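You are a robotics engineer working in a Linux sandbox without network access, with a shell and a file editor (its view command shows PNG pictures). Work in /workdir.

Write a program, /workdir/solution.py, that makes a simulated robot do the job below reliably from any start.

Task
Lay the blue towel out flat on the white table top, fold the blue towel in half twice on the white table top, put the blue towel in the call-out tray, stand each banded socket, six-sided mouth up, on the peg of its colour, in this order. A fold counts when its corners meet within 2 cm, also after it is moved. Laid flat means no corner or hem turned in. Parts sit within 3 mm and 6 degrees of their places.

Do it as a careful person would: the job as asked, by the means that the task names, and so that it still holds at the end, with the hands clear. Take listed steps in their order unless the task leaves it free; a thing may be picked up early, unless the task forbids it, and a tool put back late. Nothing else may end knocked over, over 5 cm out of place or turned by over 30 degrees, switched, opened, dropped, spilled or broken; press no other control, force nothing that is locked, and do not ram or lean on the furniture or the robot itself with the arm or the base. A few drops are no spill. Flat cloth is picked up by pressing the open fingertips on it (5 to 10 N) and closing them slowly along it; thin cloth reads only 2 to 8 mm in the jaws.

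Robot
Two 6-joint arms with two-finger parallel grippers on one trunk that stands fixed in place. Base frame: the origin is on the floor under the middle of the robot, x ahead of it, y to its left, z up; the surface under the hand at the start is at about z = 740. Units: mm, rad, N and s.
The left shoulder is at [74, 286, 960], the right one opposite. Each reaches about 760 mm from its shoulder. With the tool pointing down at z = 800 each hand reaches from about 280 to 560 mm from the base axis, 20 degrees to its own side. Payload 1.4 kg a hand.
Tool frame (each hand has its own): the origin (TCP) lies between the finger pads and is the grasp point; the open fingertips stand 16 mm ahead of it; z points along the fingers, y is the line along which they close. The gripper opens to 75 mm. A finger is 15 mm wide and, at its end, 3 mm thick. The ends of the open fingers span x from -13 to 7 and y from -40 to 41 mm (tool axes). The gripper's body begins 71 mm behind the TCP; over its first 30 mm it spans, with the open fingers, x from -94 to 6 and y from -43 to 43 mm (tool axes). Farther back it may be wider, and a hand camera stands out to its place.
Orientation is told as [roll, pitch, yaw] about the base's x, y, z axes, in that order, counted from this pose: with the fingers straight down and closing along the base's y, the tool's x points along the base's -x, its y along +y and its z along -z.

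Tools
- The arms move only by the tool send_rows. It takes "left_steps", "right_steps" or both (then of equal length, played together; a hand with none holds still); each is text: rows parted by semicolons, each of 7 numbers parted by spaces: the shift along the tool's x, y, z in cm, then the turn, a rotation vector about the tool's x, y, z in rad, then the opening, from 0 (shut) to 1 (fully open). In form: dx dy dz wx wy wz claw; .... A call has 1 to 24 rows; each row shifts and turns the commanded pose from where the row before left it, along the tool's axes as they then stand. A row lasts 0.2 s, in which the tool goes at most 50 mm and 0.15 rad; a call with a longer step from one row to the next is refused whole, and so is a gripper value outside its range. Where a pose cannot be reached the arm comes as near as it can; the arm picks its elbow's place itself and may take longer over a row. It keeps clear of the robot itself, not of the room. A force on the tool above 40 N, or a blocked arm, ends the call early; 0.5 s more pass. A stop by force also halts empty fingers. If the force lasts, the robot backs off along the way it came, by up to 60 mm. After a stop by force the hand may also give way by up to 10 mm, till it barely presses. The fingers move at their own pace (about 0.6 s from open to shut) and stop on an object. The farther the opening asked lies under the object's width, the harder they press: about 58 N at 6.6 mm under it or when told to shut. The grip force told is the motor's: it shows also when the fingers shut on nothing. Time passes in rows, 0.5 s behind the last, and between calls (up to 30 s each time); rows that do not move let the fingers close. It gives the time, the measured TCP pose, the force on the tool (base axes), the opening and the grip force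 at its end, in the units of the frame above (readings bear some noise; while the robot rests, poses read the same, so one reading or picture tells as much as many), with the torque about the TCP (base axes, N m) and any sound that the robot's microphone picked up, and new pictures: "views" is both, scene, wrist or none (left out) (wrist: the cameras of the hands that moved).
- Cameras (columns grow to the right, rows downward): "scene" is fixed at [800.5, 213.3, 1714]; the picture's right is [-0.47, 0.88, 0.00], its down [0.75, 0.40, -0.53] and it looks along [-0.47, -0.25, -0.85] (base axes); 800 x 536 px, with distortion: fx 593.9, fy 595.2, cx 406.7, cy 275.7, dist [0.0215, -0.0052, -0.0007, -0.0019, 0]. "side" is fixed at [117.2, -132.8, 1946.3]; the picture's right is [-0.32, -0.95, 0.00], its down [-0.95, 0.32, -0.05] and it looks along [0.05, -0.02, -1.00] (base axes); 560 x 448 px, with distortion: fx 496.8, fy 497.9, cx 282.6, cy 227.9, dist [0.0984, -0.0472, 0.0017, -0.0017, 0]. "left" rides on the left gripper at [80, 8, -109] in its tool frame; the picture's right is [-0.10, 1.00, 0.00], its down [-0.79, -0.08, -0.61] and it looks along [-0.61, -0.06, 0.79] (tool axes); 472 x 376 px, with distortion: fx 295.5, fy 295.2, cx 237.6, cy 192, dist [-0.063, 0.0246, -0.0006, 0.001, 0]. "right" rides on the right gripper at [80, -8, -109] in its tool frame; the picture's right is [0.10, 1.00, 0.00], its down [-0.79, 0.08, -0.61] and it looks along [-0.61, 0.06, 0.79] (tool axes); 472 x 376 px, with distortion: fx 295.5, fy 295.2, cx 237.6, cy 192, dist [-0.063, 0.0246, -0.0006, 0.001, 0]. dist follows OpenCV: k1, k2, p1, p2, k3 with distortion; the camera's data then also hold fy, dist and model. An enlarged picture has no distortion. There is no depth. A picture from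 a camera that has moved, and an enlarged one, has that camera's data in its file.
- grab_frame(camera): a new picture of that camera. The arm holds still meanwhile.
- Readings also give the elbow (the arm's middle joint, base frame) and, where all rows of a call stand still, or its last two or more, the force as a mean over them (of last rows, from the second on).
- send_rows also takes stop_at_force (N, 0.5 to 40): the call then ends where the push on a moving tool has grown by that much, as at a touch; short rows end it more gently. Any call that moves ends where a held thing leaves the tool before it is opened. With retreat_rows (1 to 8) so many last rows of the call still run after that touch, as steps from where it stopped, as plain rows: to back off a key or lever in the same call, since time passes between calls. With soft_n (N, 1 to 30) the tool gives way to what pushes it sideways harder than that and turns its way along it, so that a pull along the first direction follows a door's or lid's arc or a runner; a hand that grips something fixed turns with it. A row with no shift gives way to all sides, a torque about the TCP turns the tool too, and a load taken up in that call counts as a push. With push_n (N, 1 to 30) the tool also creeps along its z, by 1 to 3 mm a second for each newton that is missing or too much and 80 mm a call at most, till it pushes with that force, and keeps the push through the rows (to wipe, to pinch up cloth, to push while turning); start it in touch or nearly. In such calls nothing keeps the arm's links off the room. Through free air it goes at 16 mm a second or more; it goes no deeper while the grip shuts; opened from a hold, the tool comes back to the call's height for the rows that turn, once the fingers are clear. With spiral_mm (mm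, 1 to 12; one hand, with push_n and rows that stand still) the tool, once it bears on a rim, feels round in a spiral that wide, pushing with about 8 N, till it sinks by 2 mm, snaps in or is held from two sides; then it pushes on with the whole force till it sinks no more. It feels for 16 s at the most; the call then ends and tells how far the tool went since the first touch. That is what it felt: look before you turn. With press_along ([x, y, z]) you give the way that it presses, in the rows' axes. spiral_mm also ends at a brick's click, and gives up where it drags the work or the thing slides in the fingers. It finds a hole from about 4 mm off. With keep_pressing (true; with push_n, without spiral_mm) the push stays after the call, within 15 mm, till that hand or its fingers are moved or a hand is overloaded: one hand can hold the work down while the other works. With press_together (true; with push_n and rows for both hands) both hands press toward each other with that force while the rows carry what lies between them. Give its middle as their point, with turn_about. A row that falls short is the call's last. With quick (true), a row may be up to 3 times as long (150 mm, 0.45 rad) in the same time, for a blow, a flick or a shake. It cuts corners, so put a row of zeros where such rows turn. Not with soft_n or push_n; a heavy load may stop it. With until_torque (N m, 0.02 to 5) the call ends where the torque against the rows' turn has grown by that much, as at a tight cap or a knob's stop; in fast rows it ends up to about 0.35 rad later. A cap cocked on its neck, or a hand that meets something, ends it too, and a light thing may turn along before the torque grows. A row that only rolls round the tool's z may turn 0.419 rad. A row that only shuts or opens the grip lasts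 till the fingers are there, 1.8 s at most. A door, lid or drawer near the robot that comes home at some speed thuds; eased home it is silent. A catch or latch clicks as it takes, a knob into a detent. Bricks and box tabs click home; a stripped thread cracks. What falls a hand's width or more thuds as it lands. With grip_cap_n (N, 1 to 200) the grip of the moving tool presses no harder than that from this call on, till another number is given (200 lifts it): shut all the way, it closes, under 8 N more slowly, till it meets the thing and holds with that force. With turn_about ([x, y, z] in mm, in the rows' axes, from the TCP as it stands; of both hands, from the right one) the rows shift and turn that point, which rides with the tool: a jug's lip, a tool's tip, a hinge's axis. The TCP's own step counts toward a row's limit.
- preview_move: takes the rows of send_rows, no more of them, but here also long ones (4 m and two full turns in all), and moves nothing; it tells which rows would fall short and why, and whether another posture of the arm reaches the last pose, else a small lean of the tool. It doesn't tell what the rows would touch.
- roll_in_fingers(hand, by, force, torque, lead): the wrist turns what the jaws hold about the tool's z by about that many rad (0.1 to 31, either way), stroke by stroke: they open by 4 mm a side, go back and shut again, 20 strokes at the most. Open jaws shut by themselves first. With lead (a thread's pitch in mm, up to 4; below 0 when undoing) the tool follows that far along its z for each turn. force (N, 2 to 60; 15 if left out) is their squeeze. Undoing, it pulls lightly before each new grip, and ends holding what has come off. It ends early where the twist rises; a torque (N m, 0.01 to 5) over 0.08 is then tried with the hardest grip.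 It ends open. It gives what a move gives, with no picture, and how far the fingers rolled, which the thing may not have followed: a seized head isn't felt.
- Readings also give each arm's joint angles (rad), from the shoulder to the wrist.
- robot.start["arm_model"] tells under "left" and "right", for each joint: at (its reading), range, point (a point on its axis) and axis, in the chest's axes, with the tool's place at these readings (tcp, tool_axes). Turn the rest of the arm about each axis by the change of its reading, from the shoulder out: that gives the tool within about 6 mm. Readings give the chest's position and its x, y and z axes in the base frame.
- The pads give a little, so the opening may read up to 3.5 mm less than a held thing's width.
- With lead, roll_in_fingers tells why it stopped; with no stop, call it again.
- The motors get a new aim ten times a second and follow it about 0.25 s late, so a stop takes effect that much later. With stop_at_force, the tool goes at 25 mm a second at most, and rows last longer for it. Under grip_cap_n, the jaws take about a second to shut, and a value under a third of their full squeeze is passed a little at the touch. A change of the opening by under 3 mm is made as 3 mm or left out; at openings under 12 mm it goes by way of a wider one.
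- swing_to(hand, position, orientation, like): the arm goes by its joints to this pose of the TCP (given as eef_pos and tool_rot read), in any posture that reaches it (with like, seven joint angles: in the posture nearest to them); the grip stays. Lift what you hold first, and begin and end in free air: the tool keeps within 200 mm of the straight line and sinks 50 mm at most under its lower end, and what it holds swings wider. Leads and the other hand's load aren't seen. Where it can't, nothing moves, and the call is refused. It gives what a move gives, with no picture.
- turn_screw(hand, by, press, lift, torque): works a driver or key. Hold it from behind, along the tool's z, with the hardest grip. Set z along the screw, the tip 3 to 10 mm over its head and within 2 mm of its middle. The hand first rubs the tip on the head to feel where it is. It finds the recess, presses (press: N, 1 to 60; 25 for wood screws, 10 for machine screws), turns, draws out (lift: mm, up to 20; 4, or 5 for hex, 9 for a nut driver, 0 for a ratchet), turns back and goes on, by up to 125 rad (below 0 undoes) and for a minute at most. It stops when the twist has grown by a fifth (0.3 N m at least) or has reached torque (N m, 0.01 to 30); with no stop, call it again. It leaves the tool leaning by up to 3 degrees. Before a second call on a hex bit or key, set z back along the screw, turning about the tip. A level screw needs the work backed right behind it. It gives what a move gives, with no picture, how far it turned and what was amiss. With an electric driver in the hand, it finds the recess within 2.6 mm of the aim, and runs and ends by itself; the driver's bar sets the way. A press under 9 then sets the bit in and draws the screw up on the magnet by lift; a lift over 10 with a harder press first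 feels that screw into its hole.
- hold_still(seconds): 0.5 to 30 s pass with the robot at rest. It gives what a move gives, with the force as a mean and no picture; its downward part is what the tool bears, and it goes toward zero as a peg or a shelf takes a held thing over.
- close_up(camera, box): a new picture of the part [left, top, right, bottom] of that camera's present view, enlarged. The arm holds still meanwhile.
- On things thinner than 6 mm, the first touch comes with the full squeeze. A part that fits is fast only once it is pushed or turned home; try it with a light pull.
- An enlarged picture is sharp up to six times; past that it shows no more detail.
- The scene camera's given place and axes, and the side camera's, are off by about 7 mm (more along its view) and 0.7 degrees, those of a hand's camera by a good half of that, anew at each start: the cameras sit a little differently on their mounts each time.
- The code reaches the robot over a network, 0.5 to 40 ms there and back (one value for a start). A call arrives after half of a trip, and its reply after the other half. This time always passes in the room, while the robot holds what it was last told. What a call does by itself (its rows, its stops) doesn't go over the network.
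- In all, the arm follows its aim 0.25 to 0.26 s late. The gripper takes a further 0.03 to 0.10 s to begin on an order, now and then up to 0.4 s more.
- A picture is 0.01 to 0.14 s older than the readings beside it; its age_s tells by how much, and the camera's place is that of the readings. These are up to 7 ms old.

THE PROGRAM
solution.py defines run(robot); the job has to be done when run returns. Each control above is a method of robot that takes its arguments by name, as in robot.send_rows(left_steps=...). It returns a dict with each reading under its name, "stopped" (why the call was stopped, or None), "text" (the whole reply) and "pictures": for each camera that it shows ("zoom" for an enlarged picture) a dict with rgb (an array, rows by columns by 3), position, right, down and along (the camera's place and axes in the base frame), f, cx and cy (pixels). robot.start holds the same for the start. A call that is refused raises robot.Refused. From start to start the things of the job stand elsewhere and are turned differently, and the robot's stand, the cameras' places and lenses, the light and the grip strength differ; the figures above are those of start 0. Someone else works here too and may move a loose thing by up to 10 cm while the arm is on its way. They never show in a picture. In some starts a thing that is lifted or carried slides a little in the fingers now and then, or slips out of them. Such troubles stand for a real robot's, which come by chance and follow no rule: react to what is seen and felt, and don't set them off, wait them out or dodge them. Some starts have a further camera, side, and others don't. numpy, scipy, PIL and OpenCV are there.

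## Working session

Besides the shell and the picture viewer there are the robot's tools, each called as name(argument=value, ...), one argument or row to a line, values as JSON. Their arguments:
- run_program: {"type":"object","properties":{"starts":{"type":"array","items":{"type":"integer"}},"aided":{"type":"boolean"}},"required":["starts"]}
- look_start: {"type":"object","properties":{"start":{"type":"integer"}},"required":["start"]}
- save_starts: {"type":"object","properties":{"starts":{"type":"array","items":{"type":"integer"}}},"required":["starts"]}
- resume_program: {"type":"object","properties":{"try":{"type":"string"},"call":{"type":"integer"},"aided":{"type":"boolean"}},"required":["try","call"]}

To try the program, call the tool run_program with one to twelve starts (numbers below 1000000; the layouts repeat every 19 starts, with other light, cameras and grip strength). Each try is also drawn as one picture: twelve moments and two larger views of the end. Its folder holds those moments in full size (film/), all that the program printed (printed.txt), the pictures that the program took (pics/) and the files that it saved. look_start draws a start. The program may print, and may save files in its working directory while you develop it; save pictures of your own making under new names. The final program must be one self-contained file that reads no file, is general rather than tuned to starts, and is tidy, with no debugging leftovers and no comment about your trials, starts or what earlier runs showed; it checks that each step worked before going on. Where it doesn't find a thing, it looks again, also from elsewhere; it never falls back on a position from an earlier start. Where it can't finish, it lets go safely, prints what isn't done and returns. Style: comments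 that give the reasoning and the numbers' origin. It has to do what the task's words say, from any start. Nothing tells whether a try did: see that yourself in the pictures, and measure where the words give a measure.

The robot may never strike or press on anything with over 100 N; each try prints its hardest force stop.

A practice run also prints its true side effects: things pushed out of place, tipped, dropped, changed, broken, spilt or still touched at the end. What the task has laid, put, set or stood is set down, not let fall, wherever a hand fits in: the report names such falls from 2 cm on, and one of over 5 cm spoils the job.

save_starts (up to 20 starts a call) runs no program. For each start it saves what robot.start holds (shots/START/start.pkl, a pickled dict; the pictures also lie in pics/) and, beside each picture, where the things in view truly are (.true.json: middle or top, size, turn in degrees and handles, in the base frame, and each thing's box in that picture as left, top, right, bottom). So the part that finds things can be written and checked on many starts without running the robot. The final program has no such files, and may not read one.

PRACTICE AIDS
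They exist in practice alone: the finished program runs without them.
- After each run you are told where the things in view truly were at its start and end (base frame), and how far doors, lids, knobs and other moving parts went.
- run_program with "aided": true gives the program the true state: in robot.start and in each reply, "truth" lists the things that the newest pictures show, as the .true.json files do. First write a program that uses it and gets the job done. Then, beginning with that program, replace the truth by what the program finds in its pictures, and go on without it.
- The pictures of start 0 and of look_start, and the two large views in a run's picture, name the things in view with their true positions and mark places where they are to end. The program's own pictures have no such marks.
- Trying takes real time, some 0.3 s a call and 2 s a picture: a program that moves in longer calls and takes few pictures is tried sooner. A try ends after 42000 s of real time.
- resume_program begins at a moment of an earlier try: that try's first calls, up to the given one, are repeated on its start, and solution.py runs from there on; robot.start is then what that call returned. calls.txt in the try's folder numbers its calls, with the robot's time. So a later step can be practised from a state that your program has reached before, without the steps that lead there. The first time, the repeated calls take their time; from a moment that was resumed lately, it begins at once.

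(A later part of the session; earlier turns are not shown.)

View /workdir/tmp/a.png

```bash
cd /workdir && ls && wc -l src/*.py dev/*.py
```

```text
build.sh
dev
pics
runs
shots
solution.py
src
start0
tmp
   144 src/10_geometry.py
    80 src/20_view.py
   242 src/30_rig.py
   268 src/40_rail.py
    70 src/45_table.py
   153 src/50_outline.py
   187 src/60_towel.py
   212 src/62_lay.py
   130 src/64_fold.py
    31 src/80_job.py
    17 dev/cal1.py
    79 dev/cal2.py
    61 dev/cal3.py
    65 dev/cal4.py
  1517 dev/core.py
    90 dev/debug.py
    40 dev/kin.py
    60 dev/lib0.py
    16 dev/m.py
    17 dev/off.py
    23 dev/p10.py
    18 dev/p11.py
    21 dev/p12.py
    16 dev/p13.py
    33 dev/p14.py
    73 dev/p15.py
    14 dev/p16.py
    14 dev/p17.py
    36 dev/p18.py
    17 dev/p19.py
    73 dev/p20.py
    30 dev/p21.py
    16 dev/p22.py
    10 dev/p23.py
    10 dev/p6.py
    36 dev/p7.py
    48 dev/p8.py
    22 dev/p9.py
    75 dev/pc.py
    45 dev/probe1.py
    22 dev/probe2.py
    22 dev/probe3.py
    22 dev/probe4.py
     8 dev/probe5.py
     4 dev/q.py
    16 dev/sheet.py
    13 dev/t1.py
    16 dev/t10.py
    20 dev/t11.py
    35 dev/t12.py
    13 dev/t13.py
     9 dev/t2.py
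     8 dev/t3.py
    23 dev/t4.py
    11 dev/t5.py
    15 dev/t6.py
    10 dev/t7.py
    23 dev/t8.py
    17 dev/t9.py
  4416 total
```

```bash
cd /workdir && cat dev/p21.py && cat dev/debug.py && cat dev/q.py && cat build.sh && cat dev/lg.sh dev/snaps.sh
```

```text
def rep(t, what, hand='right'):
    snap(t, what); c = true_corners(False); R = t.rig.axes(hand); d = c - c.mean(0); m = c.mean(0) - t.rig.tip(hand)
    print('REP %-7s' % what, 'x', fmt(d[:, 0]), 'y', fmt(d[:, 1]), 'z', fmt(d[:, 2]), 'mean', fmt(m), 'spread %.0f' % np.linalg.norm(c[:, None] - c, axis=-1).max())
def shake(rig, hand, n, amp, axis):
    d = rig.axes(hand).T @ axis * amp / 10
    rig.send({hand: [np.r_[d * s, 0, 0, 0, 0] for s in (-1, 1) * n + (0, 0, 0, 0)]}, quick=True)
def lay2(t, q):
    rig, lane, hand = t.rig, t.lane, 'right'
    R0, f = rig.axes(hand), -lane.side
    R0 = rot(f * -q.get('lean', 0)) @ R0   # + raises the near (crease) side... sign checked by print
    print('fingers', fmt(R0[:, 2], 2))
    end = lane.place(q.get('out', 150), 70); top, low, slope = q.get('top', 222), q.get('low', 150), q.get('slope', 0.45)
    t0, t1 = q.get('t0', 0.2), q.get('t1', 0.5); tail = q.get('tail', 120)
    run = q.get('run', 430); mid = q.get('mid', 170)
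    way = [(-run, top, t0), (110 - run, mid, t0), (-tail, low, t0), (-40, 45, t1), (0, 16, t1)]
    poses = [(end + s * f + z * UP, trailing(R0, f, tr)) for s, z, tr in way]
    print('room', fmt([rig.room(hand, *p) for p in poses], 2))
    t.carry({hand: [(at_height(poses[0][0], TABLE_Z + 270), poses[0][1])]}, speed=110, rest=3)
    if q.get('shake'): shake(rig, hand, 4, q['shake'], UP)
    t.carry({hand: poses[:1]}, speed=100, rest=3); rep(t, 'start')
    t.carry({hand: poses[1:3]}, speed=q.get('v', 100)); rep(t, 'touched')
    t.carry({hand: poses[3:]}, speed=q.get('v', 100)); rep(t, 'laid')
    rig.jaws[hand] = 26.0
    rig.shift(hand, 11 * (np.cos(t1) * f + np.sin(t1) * UP), speed=SLOW, rest=2)
    rig.shift(hand, 45 * (np.sin(max(t1, 0.5)) * f + np.cos(max(t1, 0.5)) * UP), speed=SLOW)
    t.middle = end - 70 * f; o = t.survey()[0]; t.is_folded(o, (TOWEL_LONG / 2, TOWEL_SHORT / 2), f); c = true_corners(False); d = c - c.mean(0)
    print('REP final  ', 'x', fmt(d[:, 0]), 'y', fmt(d[:, 1]), 'spread %.0f' % np.linalg.norm(c[:, None] - c, axis=-1).max())
def run(robot):
    rig, shop, q = restore(robot); t = Towel(shop); rig.jaws['right'] = 0.0
    lay2(t, q)


# ---- dev only ----
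import time, pickle
np.set_printoptions(suppress=True, linewidth=200)
def fmt(a, n=0):
    a = np.round(np.asarray(a, float), n)
    return str((a.astype(int) if n == 0 else a).tolist()).replace(' ', '')
import builtins
_log = open('log.txt', 'w') if __name__ != 'offline' else None
def print(*a, loud=False, **k):
    builtins.print(*a, file=_log, flush=True, **k)
    if loud: builtins.print(*a, **k)
class Dbg:
    cal = None
    truth = {}; n = 0; verbose = True; views = []; t0 = time.time(); rig = None
_call = Rig.call
def _dcall(self, control, **a):
    t = time.time(); r = _call(self, control, **a); Dbg.n += 1; Dbg.rig = self
    for th in r.get('truth') or []:
        Dbg.truth[th['name'] + ('_bay' if th['name'] == 'call-out tray' and 'top' in th else '')] = th
    if control == 'send_rows' and (Dbg.verbose or r['stopped']):
        hs = [h for h in HANDS if h + '_steps' in a]
        print('  #%d t%.0f' % (Dbg.n, r['clock']), 'r%d' % (a[hs[0] + '_steps'].count(';') + 1), ' | '.join('%s %s F%s o%.1f g%.0f' % (h[0], fmt(self.tip(h)), fmt(r[h + '_force']), r[h + '_opening'], r[h + '_gripper_force']) for h in hs), (r['stopped'] or '')[:110])
    return r
Rig.call = _dcall
def _keep(f):
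    def g(self, name, *a):
        v = f(self, name, *a)
        Dbg.views.append(dict(n=Dbg.n, name=name, p=v.p, R=v.R, pic={k: x for k, x in v.picture.items() if k != 'rgb'}, poses={h: self.pose(h) for h in HANDS}, truth=dict(Dbg.truth), corners=true_corners(False) if Dbg.cal and Dbg.cal.rail and 'call-out tray_bay' in Dbg.truth else None, opening={h: self.opening(h) for h in HANDS}))
        v.n = Dbg.n; cv2.imwrite('v%03d_%s.png' % (Dbg.n, name), v.rgb[..., ::-1])
        pickle.dump(Dbg.views, open('views.pkl', 'wb'))
        return v
    return g
Rig.look = _keep(Rig.look); Rig.look_at = _keep(Rig.look_at)
def true_corners(show=True):
    t = Dbg.truth.get('blue towel')
    if t is None: return None
    c = mine(t['own_corners'])
    if show: print('     towel', fmt(c), t['lies_open'], 'top', t['top_z'], 'apart', fmt(sorted(np.linalg.norm(c[i] - c[j]) for i in range(4) for j in range(i)), 0)[1:-1].split(',')[1::4])
    return c
def mine(p):
    T = Dbg.truth['call-out tray_bay']; Q = rot([0, 0, np.radians(T['yaw'] + 90)])
    return Dbg.cal.rail.place((np.asarray(p, float) - T['top']) @ Q + BAY_CENTRE)
_ci = Calibration.__init__
def _dci(self, rig):
    _ci(self, rig); Dbg.cal = self
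    for th in rig.robot.start.get('truth') or []:
        Dbg.truth[th['name'] + ('_bay' if th['name'] == 'call-out tray' and 'top' in th else '')] = th
Calibration.__init__ = _dci
def save_state(rig, cal, **more):
    pickle.dump(dict(arms={h: (a.error, a.mount) for h, a in rig.arms.items()}, fixed={n: (v.picture, v.p, v.R) for n, v in rig.fixed.items()},
        lenses={n: v.picture for n, v in rig.lenses.items()}, rail=(*cal.rail.origin[:2], cal.rail.yaw), truth=Dbg.truth, **more), open('state.pkl', 'wb'))
def load_state(robot, path, n=0):
    s = pickle.load(open(path, 'rb'))
    rig = Rig.__new__(Rig); rig.robot = robot; rig.reply = robot.start; rig.arms = {}
    for h in HANDS:
        a = Arm.__new__(Arm); a.hand = h; a.error, a.mount = s['arms'][h]; rig.arms[h] = a
    rig.fixed = {n: View(*v) for n, v in s['fixed'].items()}; rig.lenses = {n: View(p) for n, p in s['lenses'].items()}
    if robot.start is not None and 'left_opening' in robot.start:
        rig.jaws = {h: 0.0 if robot.start[h + '_gripper_force'] > 3 else robot.start[h + '_opening'] for h in HANDS}
    Dbg.truth.update(s.get('truth', {})); cal = Calibration(rig); cal.rail = Rail(*s['rail']); Dbg.n = n; Dbg.rig = rig
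    pickle.dump(s, open('state.pkl', 'wb'))
    return rig, cal, s
def restore(robot):
    """Claims the first queued experiment whose moment matches the clock."""
    import glob, os
    for f in sorted(glob.glob('/workdir/tmp/queue/*.pkl')):
        q = pickle.load(open(f, 'rb'))
        t = float(open('/workdir/runs/%s/calls.txt' % q['run']).read().split('\n')[q['call'] - 1].split()[1])
        if abs(t - robot.start['clock']) < 0.11:
            try: os.rename(f, f + '.done')
            except OSError: continue
            break
    else: raise SystemExit('nothing queued')
    rig, cal, s = load_state(robot, '/workdir/runs/%s/state.pkl' % q['run'], q['call'])
    shop = Shop.__new__(Shop); shop.rig, shop.rail = rig, cal.rail; rig.ground = shop.ground
    shop.edge = TableEdge.__new__(TableEdge); vars(shop.edge).update(s['edge'])
    shop.lane = Lane.__new__(Lane); vars(shop.lane).update(s['lane']); shop.sockets = s['sockets']
    print('EXP', q, loud=True); Q.update(q)
    return rig, shop, q
def true_sockets(): return {k.split()[0]: mine(t['centre']) for k, t in Dbg.truth.items() if 'socket' in k}
_sv = Cloth.survey
def _dsv(self, **k):
    o = _sv(self, **k); print('survey at', Dbg.n, len(o)); true_corners(); return o
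Cloth.survey = _dsv
Q = {}
def snap(t, what):
    rig = t.rig; c = np.mean([rig.tip(h) for h in HANDS if t.holds(h)] or [t.middle], 0)
    rig.look_at('scene', [at_height(c, z) + (x, y, 0) for x in (-200, 200) for y in (-260, 260) for z in (740, 850)]); print('SNAP', what, Dbg.n, end=''); true_corners()
"""q.py RUN CALL "k=v,..." ... : queue experiments"""
import sys, pickle, time
for i, a in enumerate(sys.argv[3:] or ['']):
    pickle.dump(dict(run=sys.argv[1], call=int(sys.argv[2]), **eval('dict(%s)' % a)), open('/workdir/tmp/queue/%.3f_%d.pkl' % (time.time(), i), 'wb'))
#!/bin/bash
# build.sh            -> final program;  build.sh dev/x.py -> with debug hooks and that run()
cd /workdir
if [ -z "$1" ]; then cat src/[0-9]*.py > solution.py; else cat src/[0-9]*.py dev/debug.py "$@" > solution.py; fi
python3 -c "import ast;ast.parse(open('solution.py').read())"
cat src/[0-9]*.py > dev/core.py
#!/bin/bash
grep -vE '^  #' /workdir/runs/$1/log.txt | cut -c1-${2:-110}; grep -E '^  #.*(stopped|ended)' /workdir/runs/$1/log.txt | cut -c1-190
#!/bin/bash
# snaps.sh cols width run... : montage of SNAP pictures and the last scene picture
c=$1; w=$2; shift 2; f=""
for r in "$@"; do d=/workdir/runs/$r; l=$(grep SNAP $d/log.txt | awk -v d=$d '{printf "%s/v%03d_scene.png ", d, $3}'); last=$(ls $d/v*_scene.png | sort -V | tail -1); f="$f $l"; [[ "$l" == *"$last"* ]] || f="$f $last"; done
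python3 /workdir/dev/m.py /workdir/tmp/a.png $c $w $f
```

```bash
cd /workdir && cat src/10_geometry.py src/20_view.py src/30_rig.py
```

```text
import cv2
import numpy as np
from scipy import ndimage
from scipy.optimize import least_squares, linear_sum_assignment
from scipy.spatial.transform import Rotation

HANDS = ('left', 'right')
UP = np.array([0.0, 0.0, 1.0])
TABLE_Z = 740.0  # given in the task


# ----------------------------------------------------------------------------------------------
# Geometry and the arms' kinematics
# ----------------------------------------------------------------------------------------------

def rot(v):
    """Rotation matrix of a rotation vector."""
    return cv2.Rodrigues(np.asarray(v, float))[0]


def rotvec(R):
    return Rotation.from_matrix(R).as_rotvec()


def unit(v):
    v = np.asarray(v, float)
    return v / max(np.linalg.norm(v), 1e-9)


def dist(a, b):
    """Distance on the table, heights left aside."""
    return np.hypot(*np.moveaxis(np.asarray(a, float)[..., :2] - np.asarray(b, float)[..., :2], -1, 0))


def at_height(p, z):
    p = np.asarray(p, float)
    return np.concatenate([p[..., :2], np.broadcast_to(np.asarray(z, float)[..., None], p.shape[:-1] + (1,))], -1)


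def heading(v):
    return np.arctan2(v[1], v[0])


def toward(angle):
    return np.array([np.cos(angle), np.sin(angle), 0.0])


def wrap(angle):
    return (angle + np.pi) % (2 * np.pi) - np.pi


FINGERS_DOWN = np.diag([-1.0, 1.0, -1.0])


def aim(yaw, lean=0.0):
    """Tool axes with the fingers leaning from straight down toward `yaw`; the jaws close level."""
    return rot([0, 0, yaw]) @ rot([0, -lean, 0]) @ FINGERS_DOWN


# Link lengths and joint ranges as robot.start["arm_model"] gives them. The joints are taken as
# base turn, shoulder, elbow, wrist pitch, wrist yaw and roll.
SHOULDER = {'left': np.array([60.0, 300.0, 960.0]), 'right': np.array([60.0, -300.0, 960.0])}
SHOULDER_OUT, UPPER_ARM, FOREARM, FOREARM_BEND, WRIST = 20.0, 264.0, 252.24, 0.2402, 74.0
WRIST_TO_TCP = np.array([43.6, 0.0, 166.5])
JOINT_LOW = np.array([-2.58, -1.535, FOREARM_BEND, -1.535, -1.535, -2.059])
JOINT_HIGH = np.array([2.58, 2.059, 3.054, 1.535, 1.535, 2.059])


def chain(hand, q):
    """Places of shoulder, elbow, wrist pitch, wrist yaw and TCP, and the tool's axes."""
    R = rot([0, 0, q[0]])
    points = [SHOULDER[hand] + R[:, 0] * SHOULDER_OUT]
    for length, pitch in ((UPPER_ARM, q[1]), (FOREARM, q[1] + q[2] - FOREARM_BEND), (WRIST, q[1] + q[2] + q[3])):
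        points.append(points[-1] + length * (np.sin(pitch) * R[:, 0] + np.cos(pitch) * UP))
    R = R @ rot([0, q[1] + q[2] + q[3], 0]) @ rot([-q[4], 0, 0]) @ rot([0, 0, q[5]])
    return np.array(points + [points[-1] + R @ WRIST_TO_TCP]), R


def joints_for(hand, p, R):
    """Closed-form inverse of chain(), elbow up. Out of reach, the elbow comes out past its stop."""
    w = p - R @ WRIST_TO_TCP - SHOULDER[hand]
    turn = heading(w)
    out, side, z = toward(turn), toward(turn + np.pi / 2), R[:, 2]
    pitch = np.arctan2(z @ out, z[2]) % (2 * np.pi)
    r, h = w @ out - SHOULDER_OUT - WRIST * np.sin(pitch), w[2] - WRIST * np.cos(pitch)
    c = (r * r + h * h - UPPER_ARM ** 2 - FOREARM ** 2) / (2 * UPPER_ARM * FOREARM)
    bend = np.arccos(max(c, -1.0)) if c <= 1 else 1 - c
    shoulder = np.arctan2(r, h) - np.arctan2(FOREARM * np.sin(bend), UPPER_ARM + FOREARM * np.cos(bend))
    x0 = out * np.cos(pitch) - UP * np.sin(pitch)
    return np.array([turn, shoulder, bend + FOREARM_BEND, pitch - shoulder - bend - FOREARM_BEND,
                     np.arcsin(np.clip(z @ side, -1, 1)), np.arctan2(R[:, 0] @ np.cross(z, x0), R[:, 0] @ x0)])


class Arm:
    """Converts between what the motors read and where the hand truly is.

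    The task says that the two differ by millimetres and 2 to 6 degrees. That is modelled by a zero
    error of each joint, sag of the three pitch joints in step with the hand's lever about them,
    a shift of the whole arm and an error of the camera's mount. `error` holds these 18 numbers.
    """
    SPREAD = np.r_[0.02, 0.02, 0.02, 0.05, 0.05, 0.05,  # joint zeros, rad
                   0.02, 0.02, 0.02,                    # sag, rad per metre of lever
                   2.0, 2.0, 2.0,                       # shift, mm
                   3.0, 3.0, 4.0, 0.006, 0.006, 0.006]  # mount: "a good half" of 7 mm and 0.7 degrees
    USUAL = np.r_[np.zeros(6), 0.02, 0.02, 0.02, np.zeros(9)]

    def __init__(self, hand, start):
        self.hand = hand
        self.error = self.USUAL.copy()
        p, R = self.read(start)
        view = View(start['pictures'][hand])
        self.mount = R.T @ (view.p - p), R.T @ view.R

    def read(self, reply):
        return (np.array(reply[self.hand + '_eef_pos'], float),
                Rotation.from_euler('xyz', reply[self.hand + '_tool_rot']).as_matrix() @ FINGERS_DOWN)

    def joint_error(self, q, error):
        points, _ = chain(self.hand, q)
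        levers = (points[4] - points[:3]) @ toward(q[0]) / 1000
        return error[:6] + np.r_[0, error[6:9] * levers, 0, 0]

    def true_pose(self, q, error=None):
        error = self.error if error is None else error
        points, R = chain(self.hand, q + self.joint_error(q, error))
        return points[4] + error[9:12], R

    def motor_joints(self, p, R):
        q = joints_for(self.hand, p - self.error[9:12], R)
        return q - self.joint_error(q - self.error[:6], self.error)

    def room(self, p, R):
        """How far (rad) the nearest joint stays from its stop; below zero the pose is out of reach."""
        q = self.motor_joints(p, R)
        return min((q - JOINT_LOW).min(), (JOINT_HIGH - q).min())

    def camera_in_tool(self, error=None):
        error = self.error if error is None else error
        return self.mount[0] + error[12:15], rot(error[15:18]) @ self.mount[1]

    def camera_pose(self, q, error=None):
        p, R = self.true_pose(q, error)
        place, axes = self.camera_in_tool(error)
        return p + R @ place, R @ axes


# ----------------------------------------------------------------------------------------------
# Pictures
# ----------------------------------------------------------------------------------------------

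class View:
    """A picture with its lens and its camera's pose (the reported one, unless another is given)."""

    def __init__(self, picture, p=None, R=None):
        self.picture = picture
        self.rgb = picture['rgb']
        self.size = np.array(self.rgb.shape[1::-1])
        self.focal = np.array([picture['f'], picture.get('fy', picture['f'])])
        self.centre = np.array([picture['cx'], picture['cy']])
        self.lens = np.asarray(picture.get('dist', np.zeros(5)), float)
        if R is None:
            p = np.array(picture['position'], float)
            R = Rotation.from_matrix(np.stack([picture[k] for k in ('right', 'down', 'along')], 1)).as_matrix()
        self.p, self.R = p, R

    def moved(self, step, about):
        """The same picture as if taken from a pose shifted by step[:3] and turned by step[3:]."""
        Q = rot(step[3:])
        return View(self.picture, about + Q @ (self.p - about) + step[:3], Q @ self.R)

    def pixels(self, points):
        d = (np.asarray(points, float) - self.p) @ self.R
        z = np.maximum(d[..., 2], 1.0)
        x, y = d[..., 0] / z, d[..., 1] / z
        if self.lens.any():
            k1, k2, p1, p2, _ = self.lens
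            r2 = np.minimum(x * x + y * y, 1.5)  # the polynomial folds back far outside the picture
            k = 1 + k1 * r2 + k2 * r2 * r2
            x, y = x * k + 2 * p1 * x * y + p2 * (r2 + 2 * x * x), y * k + p1 * (r2 + 2 * y * y) + 2 * p2 * x * y
        return np.stack([x, y], -1) * self.focal + self.centre

    def shows(self, points, border=0):
        uv = self.pixels(points)
        return ((uv >= border) & (uv <= self.size - 1 - border)).all(-1)

    def rays(self, pixels):
        xy = (np.asarray(pixels, float) - self.centre) / self.focal
        if self.lens.any():
            xy = cv2.undistortPoints(xy.reshape(-1, 1, 2), np.eye(3), self.lens).reshape(xy.shape)
        return np.concatenate([xy, np.ones_like(xy[..., :1])], -1) @ self.R.T

    def on_level(self, pixels, z):
        """Where the pixels' rays meet the level plane at height z."""
        d = self.rays(pixels)
        return self.p + d * ((z - self.p[2]) / np.minimum(d[..., 2], -1e-3))[..., None]

    def sample(self, points, image=None):
        """The image's values (colours, unless another image is given) at points; NaN outside."""
        uv = self.pixels(points).astype(np.float32)
        shape = uv.shape[:-1]
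        uv = uv.reshape(shape[0], -1, 2)
        image = np.asarray(self.rgb if image is None else image, np.float32)
        out = cv2.remap(image, uv[..., 0], uv[..., 1], cv2.INTER_LINEAR, borderValue=(np.nan,) * 4)
        return out.reshape(shape + image.shape[2:])


class Plan:
    """A square grid on a level plane, for pictures resampled as seen from straight above."""

    def __init__(self, centre, half, cell):
        self.cell = cell
        self.count = int(2 * half / cell) + 1
        self.origin = np.asarray(centre, float) - [half, half, 0]

    def points(self):
        steps = np.arange(self.count) * self.cell
        x, y = np.meshgrid(steps, steps)
        return self.origin + np.stack([x, y, np.zeros_like(x)], -1)

    def place(self, cells):
        return at_height(np.asarray(cells, float) * self.cell + self.origin[:2], self.origin[2])

    def cells(self, points):
        return (np.asarray(points, float)[..., :2] - self.origin[:2]) / self.cell


# ----------------------------------------------------------------------------------------------
# Moving and looking, in the true frame
# ----------------------------------------------------------------------------------------------

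class GiveUp(Exception):
    """The job cannot be carried on; the text says why."""


FULL_OPENING = 75.0
FINGER_END = np.array([-3.0, 0.0, 16.0])  # middle of the fingers' ends in the tool frame (task)
FINGER_APEX = np.array([[6.0, -39.3, 16.0], [6.0, 39.3, 16.0]])  # the open fingers' corners nearest the camera
ROWS_PER_CALL = 24
ROW_TURN = 0.12  # rad a row, under the 0.15 allowed
CHEST = np.array([[-130.0, -430.0, 780.0], [150.0, 430.0, 850.0]])  # the block that bears the arms, from pictures
# Points on the gripper's body (task), on the wrist behind it and on the camera's case, in the tool frame.
HAND_HULL = np.array([(x, y, z) for xs, ys, zs in (((-94, -37, 20), (-45, 0, 45), (-71, -101)), ((-85, 0), (-40, 40), (-140, -200)),
                                                   ((66, 97), (-24, 24), (-95, -125))) for x in xs for y in ys for z in zs], float)


def chest_gap(points):
    return np.linalg.norm(np.maximum(np.maximum(CHEST[0] - points, points - CHEST[1]), 0), axis=-1)


def yaw_of(R):
    return heading(np.cross(R[:, 1], UP))


def hull(tip, R):
    return tip + (HAND_HULL - FINGER_END) @ R.T


class Rig:
    """The robot with calibrated poses. A hand's pose is (place of the fingers' end, tool axes)."""

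    def __init__(self, robot):
        self.robot = robot
        self.reply = robot.start
        self.arms = {hand: Arm(hand, robot.start) for hand in HANDS}
        self.fixed = {name: View(picture) for name, picture in robot.start['pictures'].items() if name not in HANDS}
        self.lenses = {name: View(picture) for name, picture in robot.start['pictures'].items()}
        self.jaws = {hand: FULL_OPENING for hand in HANDS}
        self.ground = lambda points: TABLE_Z  # height of what stands under the points, once that is known

    def call(self, control, **arguments):
        reply = getattr(self.robot, control)(**arguments)
        if 'left_eef_pos' in reply:
            self.reply = reply
        return reply

    def joints(self, hand):
        return joints_for(hand, *self.arms[hand].read(self.reply))

    def pose(self, hand):
        p, R = self.arms[hand].true_pose(self.joints(hand))
        return p + R @ FINGER_END, R

    def tip(self, hand):
        return self.pose(hand)[0]

    def axes(self, hand):
        return self.pose(hand)[1]

    def opening(self, hand):
        return self.reply[hand + '_opening']

    def joints_at(self, hand, tip, R):
        return self.arms[hand].motor_joints(tip - R @ FINGER_END, R)

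    def room(self, hand, tip, R):
        """How freely the hand takes the pose: rad to a joint's stop, with 100 mm to chest or table counted as 1."""
        points = hull(tip, R)
        gap = min(chest_gap(np.vstack([points, tip])).min() - 5, (points[:, 2] - self.ground(points)).min())
        return min(self.arms[hand].room(tip - R @ FINGER_END, R), gap / 100)

    def body(self, hand, tip, R):
        """Points all along the arm and round the hand."""
        points, _ = chain(hand, self.joints_at(hand, tip, R))
        return np.vstack([np.linspace(a, b, 5) for a, b in zip(points, points[1:])] + [hull(tip, R)])

    def arm_gap(self, poses):
        """Between the two arms. Under some 45 mm the robot holds them back, and does not tell."""
        left, right = (self.body(hand, *(poses.get(hand) or self.pose(hand))) for hand in HANDS)
        return np.linalg.norm(left[:, None] - right, axis=-1).min()

    def leg(self, hand, begin, end, count):
        """Motor joints along a straight line, or along an even joint move if the line leaves the reach."""
        (p0, R0), (p1, R1) = begin, end
        parts = np.arange(1, count + 1) / count
        turn = rotvec(R0.T @ R1)
        line = np.array([self.joints_at(hand, p0 + s * (p1 - p0), R0 @ rot(s * turn)) for s in parts])
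        first = self.joints_at(hand, p0, R0)
        jumps = np.abs(np.diff(np.vstack([first, line]), axis=0)).max()
        if (line > JOINT_LOW).all() and (line < JOINT_HIGH).all() and jumps < 0.5:
            return line
        return first + parts[:, None] * (np.clip(line[-1], JOINT_LOW + 0.02, JOINT_HIGH - 0.02) - first)

    def move(self, paths, speed=200.0, rest=0, **options):
        """Leads the hands through their poses together, at `speed` mm a second at most.

        Each move starts from the measured pose, so what the soft joints fell short of before is
        made good. Returns the last reply; its "stopped" tells if the move ended early.
        """
        paths = {hand: [self.pose(hand)] + [self.within_reach(hand, *pose, margin=0.0) for pose in path] for hand, path in paths.items()}
        poses = {hand: [self.arms[hand].read(self.reply)] for hand in paths}
        for k in range(1, max(map(len, paths.values()))):
            ends = {hand: (path[min(k - 1, len(path) - 1)], path[min(k, len(path) - 1)]) for hand, path in paths.items()}
            count, over = 1, max(max(np.linalg.norm(b[0] - a[0]) / (0.2 * speed),
                                     np.linalg.norm(rotvec(a[1].T @ b[1])) / ROW_TURN) for a, b in ends.values())
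            while True:
                count = max(1, int(np.ceil(count * over)))
                legs = {hand: [(points[4], R) for points, R in (chain(hand, q) for q in self.leg(hand, *ends[hand], count))]
                        for hand in paths}
                over = max(max(np.linalg.norm(b[0] - a[0]) / 49, np.linalg.norm(rotvec(a[1].T @ b[1])) / 0.147)
                           for hand in paths for a, b in zip(poses[hand][-1:] + legs[hand], legs[hand]))
                if over <= 1:
                    break
            for hand in paths:
                poses[hand] += legs[hand]
        rows = {hand: [np.r_[a[1].T @ (b[0] - a[0]) / 10, rotvec(a[1].T @ b[1]), self.jaws[hand] / FULL_OPENING]
                       for a, b in zip(chain_, chain_[1:] + chain_[-1:] * rest)] for hand, chain_ in poses.items()}
        return self.send(rows, **options)

    def send(self, rows, **options):
        count = len(next(iter(rows.values())))
        for first in range(0, count, ROWS_PER_CALL):
            steps = {hand + '_steps': ';'.join(' '.join('%.5f' % v for v in row) for row in part[first:first + ROWS_PER_CALL])
                     for hand, part in rows.items()}
            reply = self.call('send_rows', **steps, **options)
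            if reply['stopped']:
                break
        return reply

    def go(self, hand, tip, R=None, **options):
        return self.move({hand: [(np.asarray(tip, float), self.axes(hand) if R is None else R)]}, **options)

    def shift(self, hands, by, **options):
        hands = [hands] if isinstance(hands, str) else hands
        return self.move({hand: [(self.tip(hand) + by, self.axes(hand))] for hand in hands}, **options)

    def set_jaws(self, hands, openings, **options):
        """One row for each opening (mm) while the hands stand still."""
        hands = [hands] if isinstance(hands, str) else hands
        self.jaws.update({hand: openings[-1] for hand in hands})
        return self.send({hand: [np.r_[np.zeros(6), o / FULL_OPENING] for o in openings] for hand in hands}, **options)

    def camera_pose(self, name):
        if name in HANDS:
            return self.arms[name].camera_pose(self.joints(name))
        return self.fixed[name].p, self.fixed[name].R

    def look(self, name):
        picture = self.call('grab_frame', camera=name)['pictures'][name]
        return View(picture, *self.camera_pose(name))

    def outlook(self, name):
        """The camera's present pose and lens, without taking a picture."""
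        return View(self.lenses[name].picture, *self.camera_pose(name))

    def look_at(self, name, points):
        """An enlarged picture that just holds the points, as far as the camera covers them."""
        whole = self.outlook(name)
        uv = np.clip(whole.pixels(points).reshape(-1, 2), 0, whole.size)
        share = np.clip((np.ptp(uv, axis=0) / whole.size).max(), 1 / 6, 1)  # sharp up to six times (task)
        half = share * whole.size / 2
        middle = np.clip((uv.min(0) + uv.max(0)) / 2, half, whole.size - half)
        box = [int(v) for v in np.r_[middle - half, middle + half]]
        picture = self.call('close_up', camera=name, box=box)['pictures']['zoom']
        return View(picture, *self.camera_pose(name))

    def parked(self, hand):
        """Swung out to its own side, a hand hides nothing of the table from the fixed cameras."""
        yaw = 1.6 if hand == 'left' else -1.6
        return at_height(SHOULDER[hand] + 260 * toward(yaw), 950), aim(yaw)

    def park(self, hands=HANDS):
        """Parks the hands together, and one by one if they stop each other."""
        for group in [hands] + [[hand] for hand in hands] * 2:
            away = [hand for hand in group if np.linalg.norm(self.tip(hand) - self.parked(hand)[0]) > 30]
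            if away:
                self.jaws.update({hand: FULL_OPENING for hand in away})
                self.move({hand: self.way_to(hand, *self.parked(hand)) for hand in away}, speed=240)

    def way_to(self, hand, tip, R, over=TABLE_Z + 130):
        """Poses that rise, travel and sink. The default height clears even the crumpled towel.

        The travel keeps on an arc round the shoulder, as a straight line could cut the chest.
        """
        now, R0 = self.pose(hand)
        way = []
        if now[2] < over - 15:
            way.append(self.within_reach(hand, at_height(now, over), R0))
        a, b = now - SHOULDER[hand], tip - SHOULDER[hand]
        if abs(wrap(heading(b) - heading(a))) > 0.9:
            q = (self.joints_at(hand, *(way[-1] if way else (now, R0)))
                 + self.joints_at(hand, *self.within_reach(hand, at_height(tip, max(over, tip[2])), R))) / 2
            p, middle = self.arms[hand].true_pose(q)
            way.append((p + middle @ FINGER_END, middle))
        if tip[2] < over - 15:
            way.append(self.within_reach(hand, at_height(tip, over), R))
        return way + [(tip, R)]

    def within_reach(self, hand, tip, R, margin=0.08):
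        """The pose itself, or one with the fingers leaning outward, then raised, then drawn in, as little as needed."""
        outward = unit(at_height(tip - SHOULDER[hand], 0))
        for short in (0, 25, 50, 100):
            for rise in range(0, 100, 12):
                for lean in np.arange(0, 1.5, 0.05):
                    pose = tip + rise * UP - short * outward, rot(np.cross(outward, UP) * lean) @ R
                    if self.room(hand, *pose) > margin:
                        return pose
        return tip, R

    def reached(self, hand, tip):
        return np.linalg.norm(self.tip(hand) - tip) < 15  # the soft joints rest up to a centimetre off (task)

    def clear_of_fingers(self, hand, view, points):
        """Which points the hand's camera sees past its open fingers."""
        place, axes = self.arms[hand].camera_in_tool()
        sight = (points - view.p) @ view.R @ axes.T
        # Where the sight lines pass the fingers' face that is turned to the camera.
        _, y, z = np.moveaxis(place + sight * ((FINGER_APEX[0, 0] - place[0]) / np.minimum(sight[..., :1], -1e-3)), -1, 0)
        return view.shows(points) & ((z > 24) | ((np.abs(y) < 32) & (z > -30)))

    def carry_poses(self, hand, points, yaw):
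        """Poses through the points with one yaw, as near to the wanted one as the arm allows."""
        best = (np.inf, None)
        for turn in sorted(np.arange(-3.0, 3.1, 0.2), key=abs):
            poses = [self.within_reach(hand, point, aim(yaw + turn)) for point in points]
            miss = max(np.linalg.norm(pose[0] - point) + 1000 * (self.room(hand, *pose) < 0.05) for pose, point in zip(poses, points))
            best = min(best, (miss + 25 * abs(turn), poses), key=lambda choice: choice[0])
            if best[0] <= 25 * abs(turn) + 5:
                break
        return best[1]

    def least_lean(self, hand, points, yaw):
        """The least lean with which level jaws reach all the points, or None."""
        for lean in list(np.arange(0, 0.85, 0.05)) + [-0.1, -0.2, -0.3]:
            if all(self.room(hand, point, aim(yaw, lean)) > 0.06 for point in points):
                return lean
        return None
```

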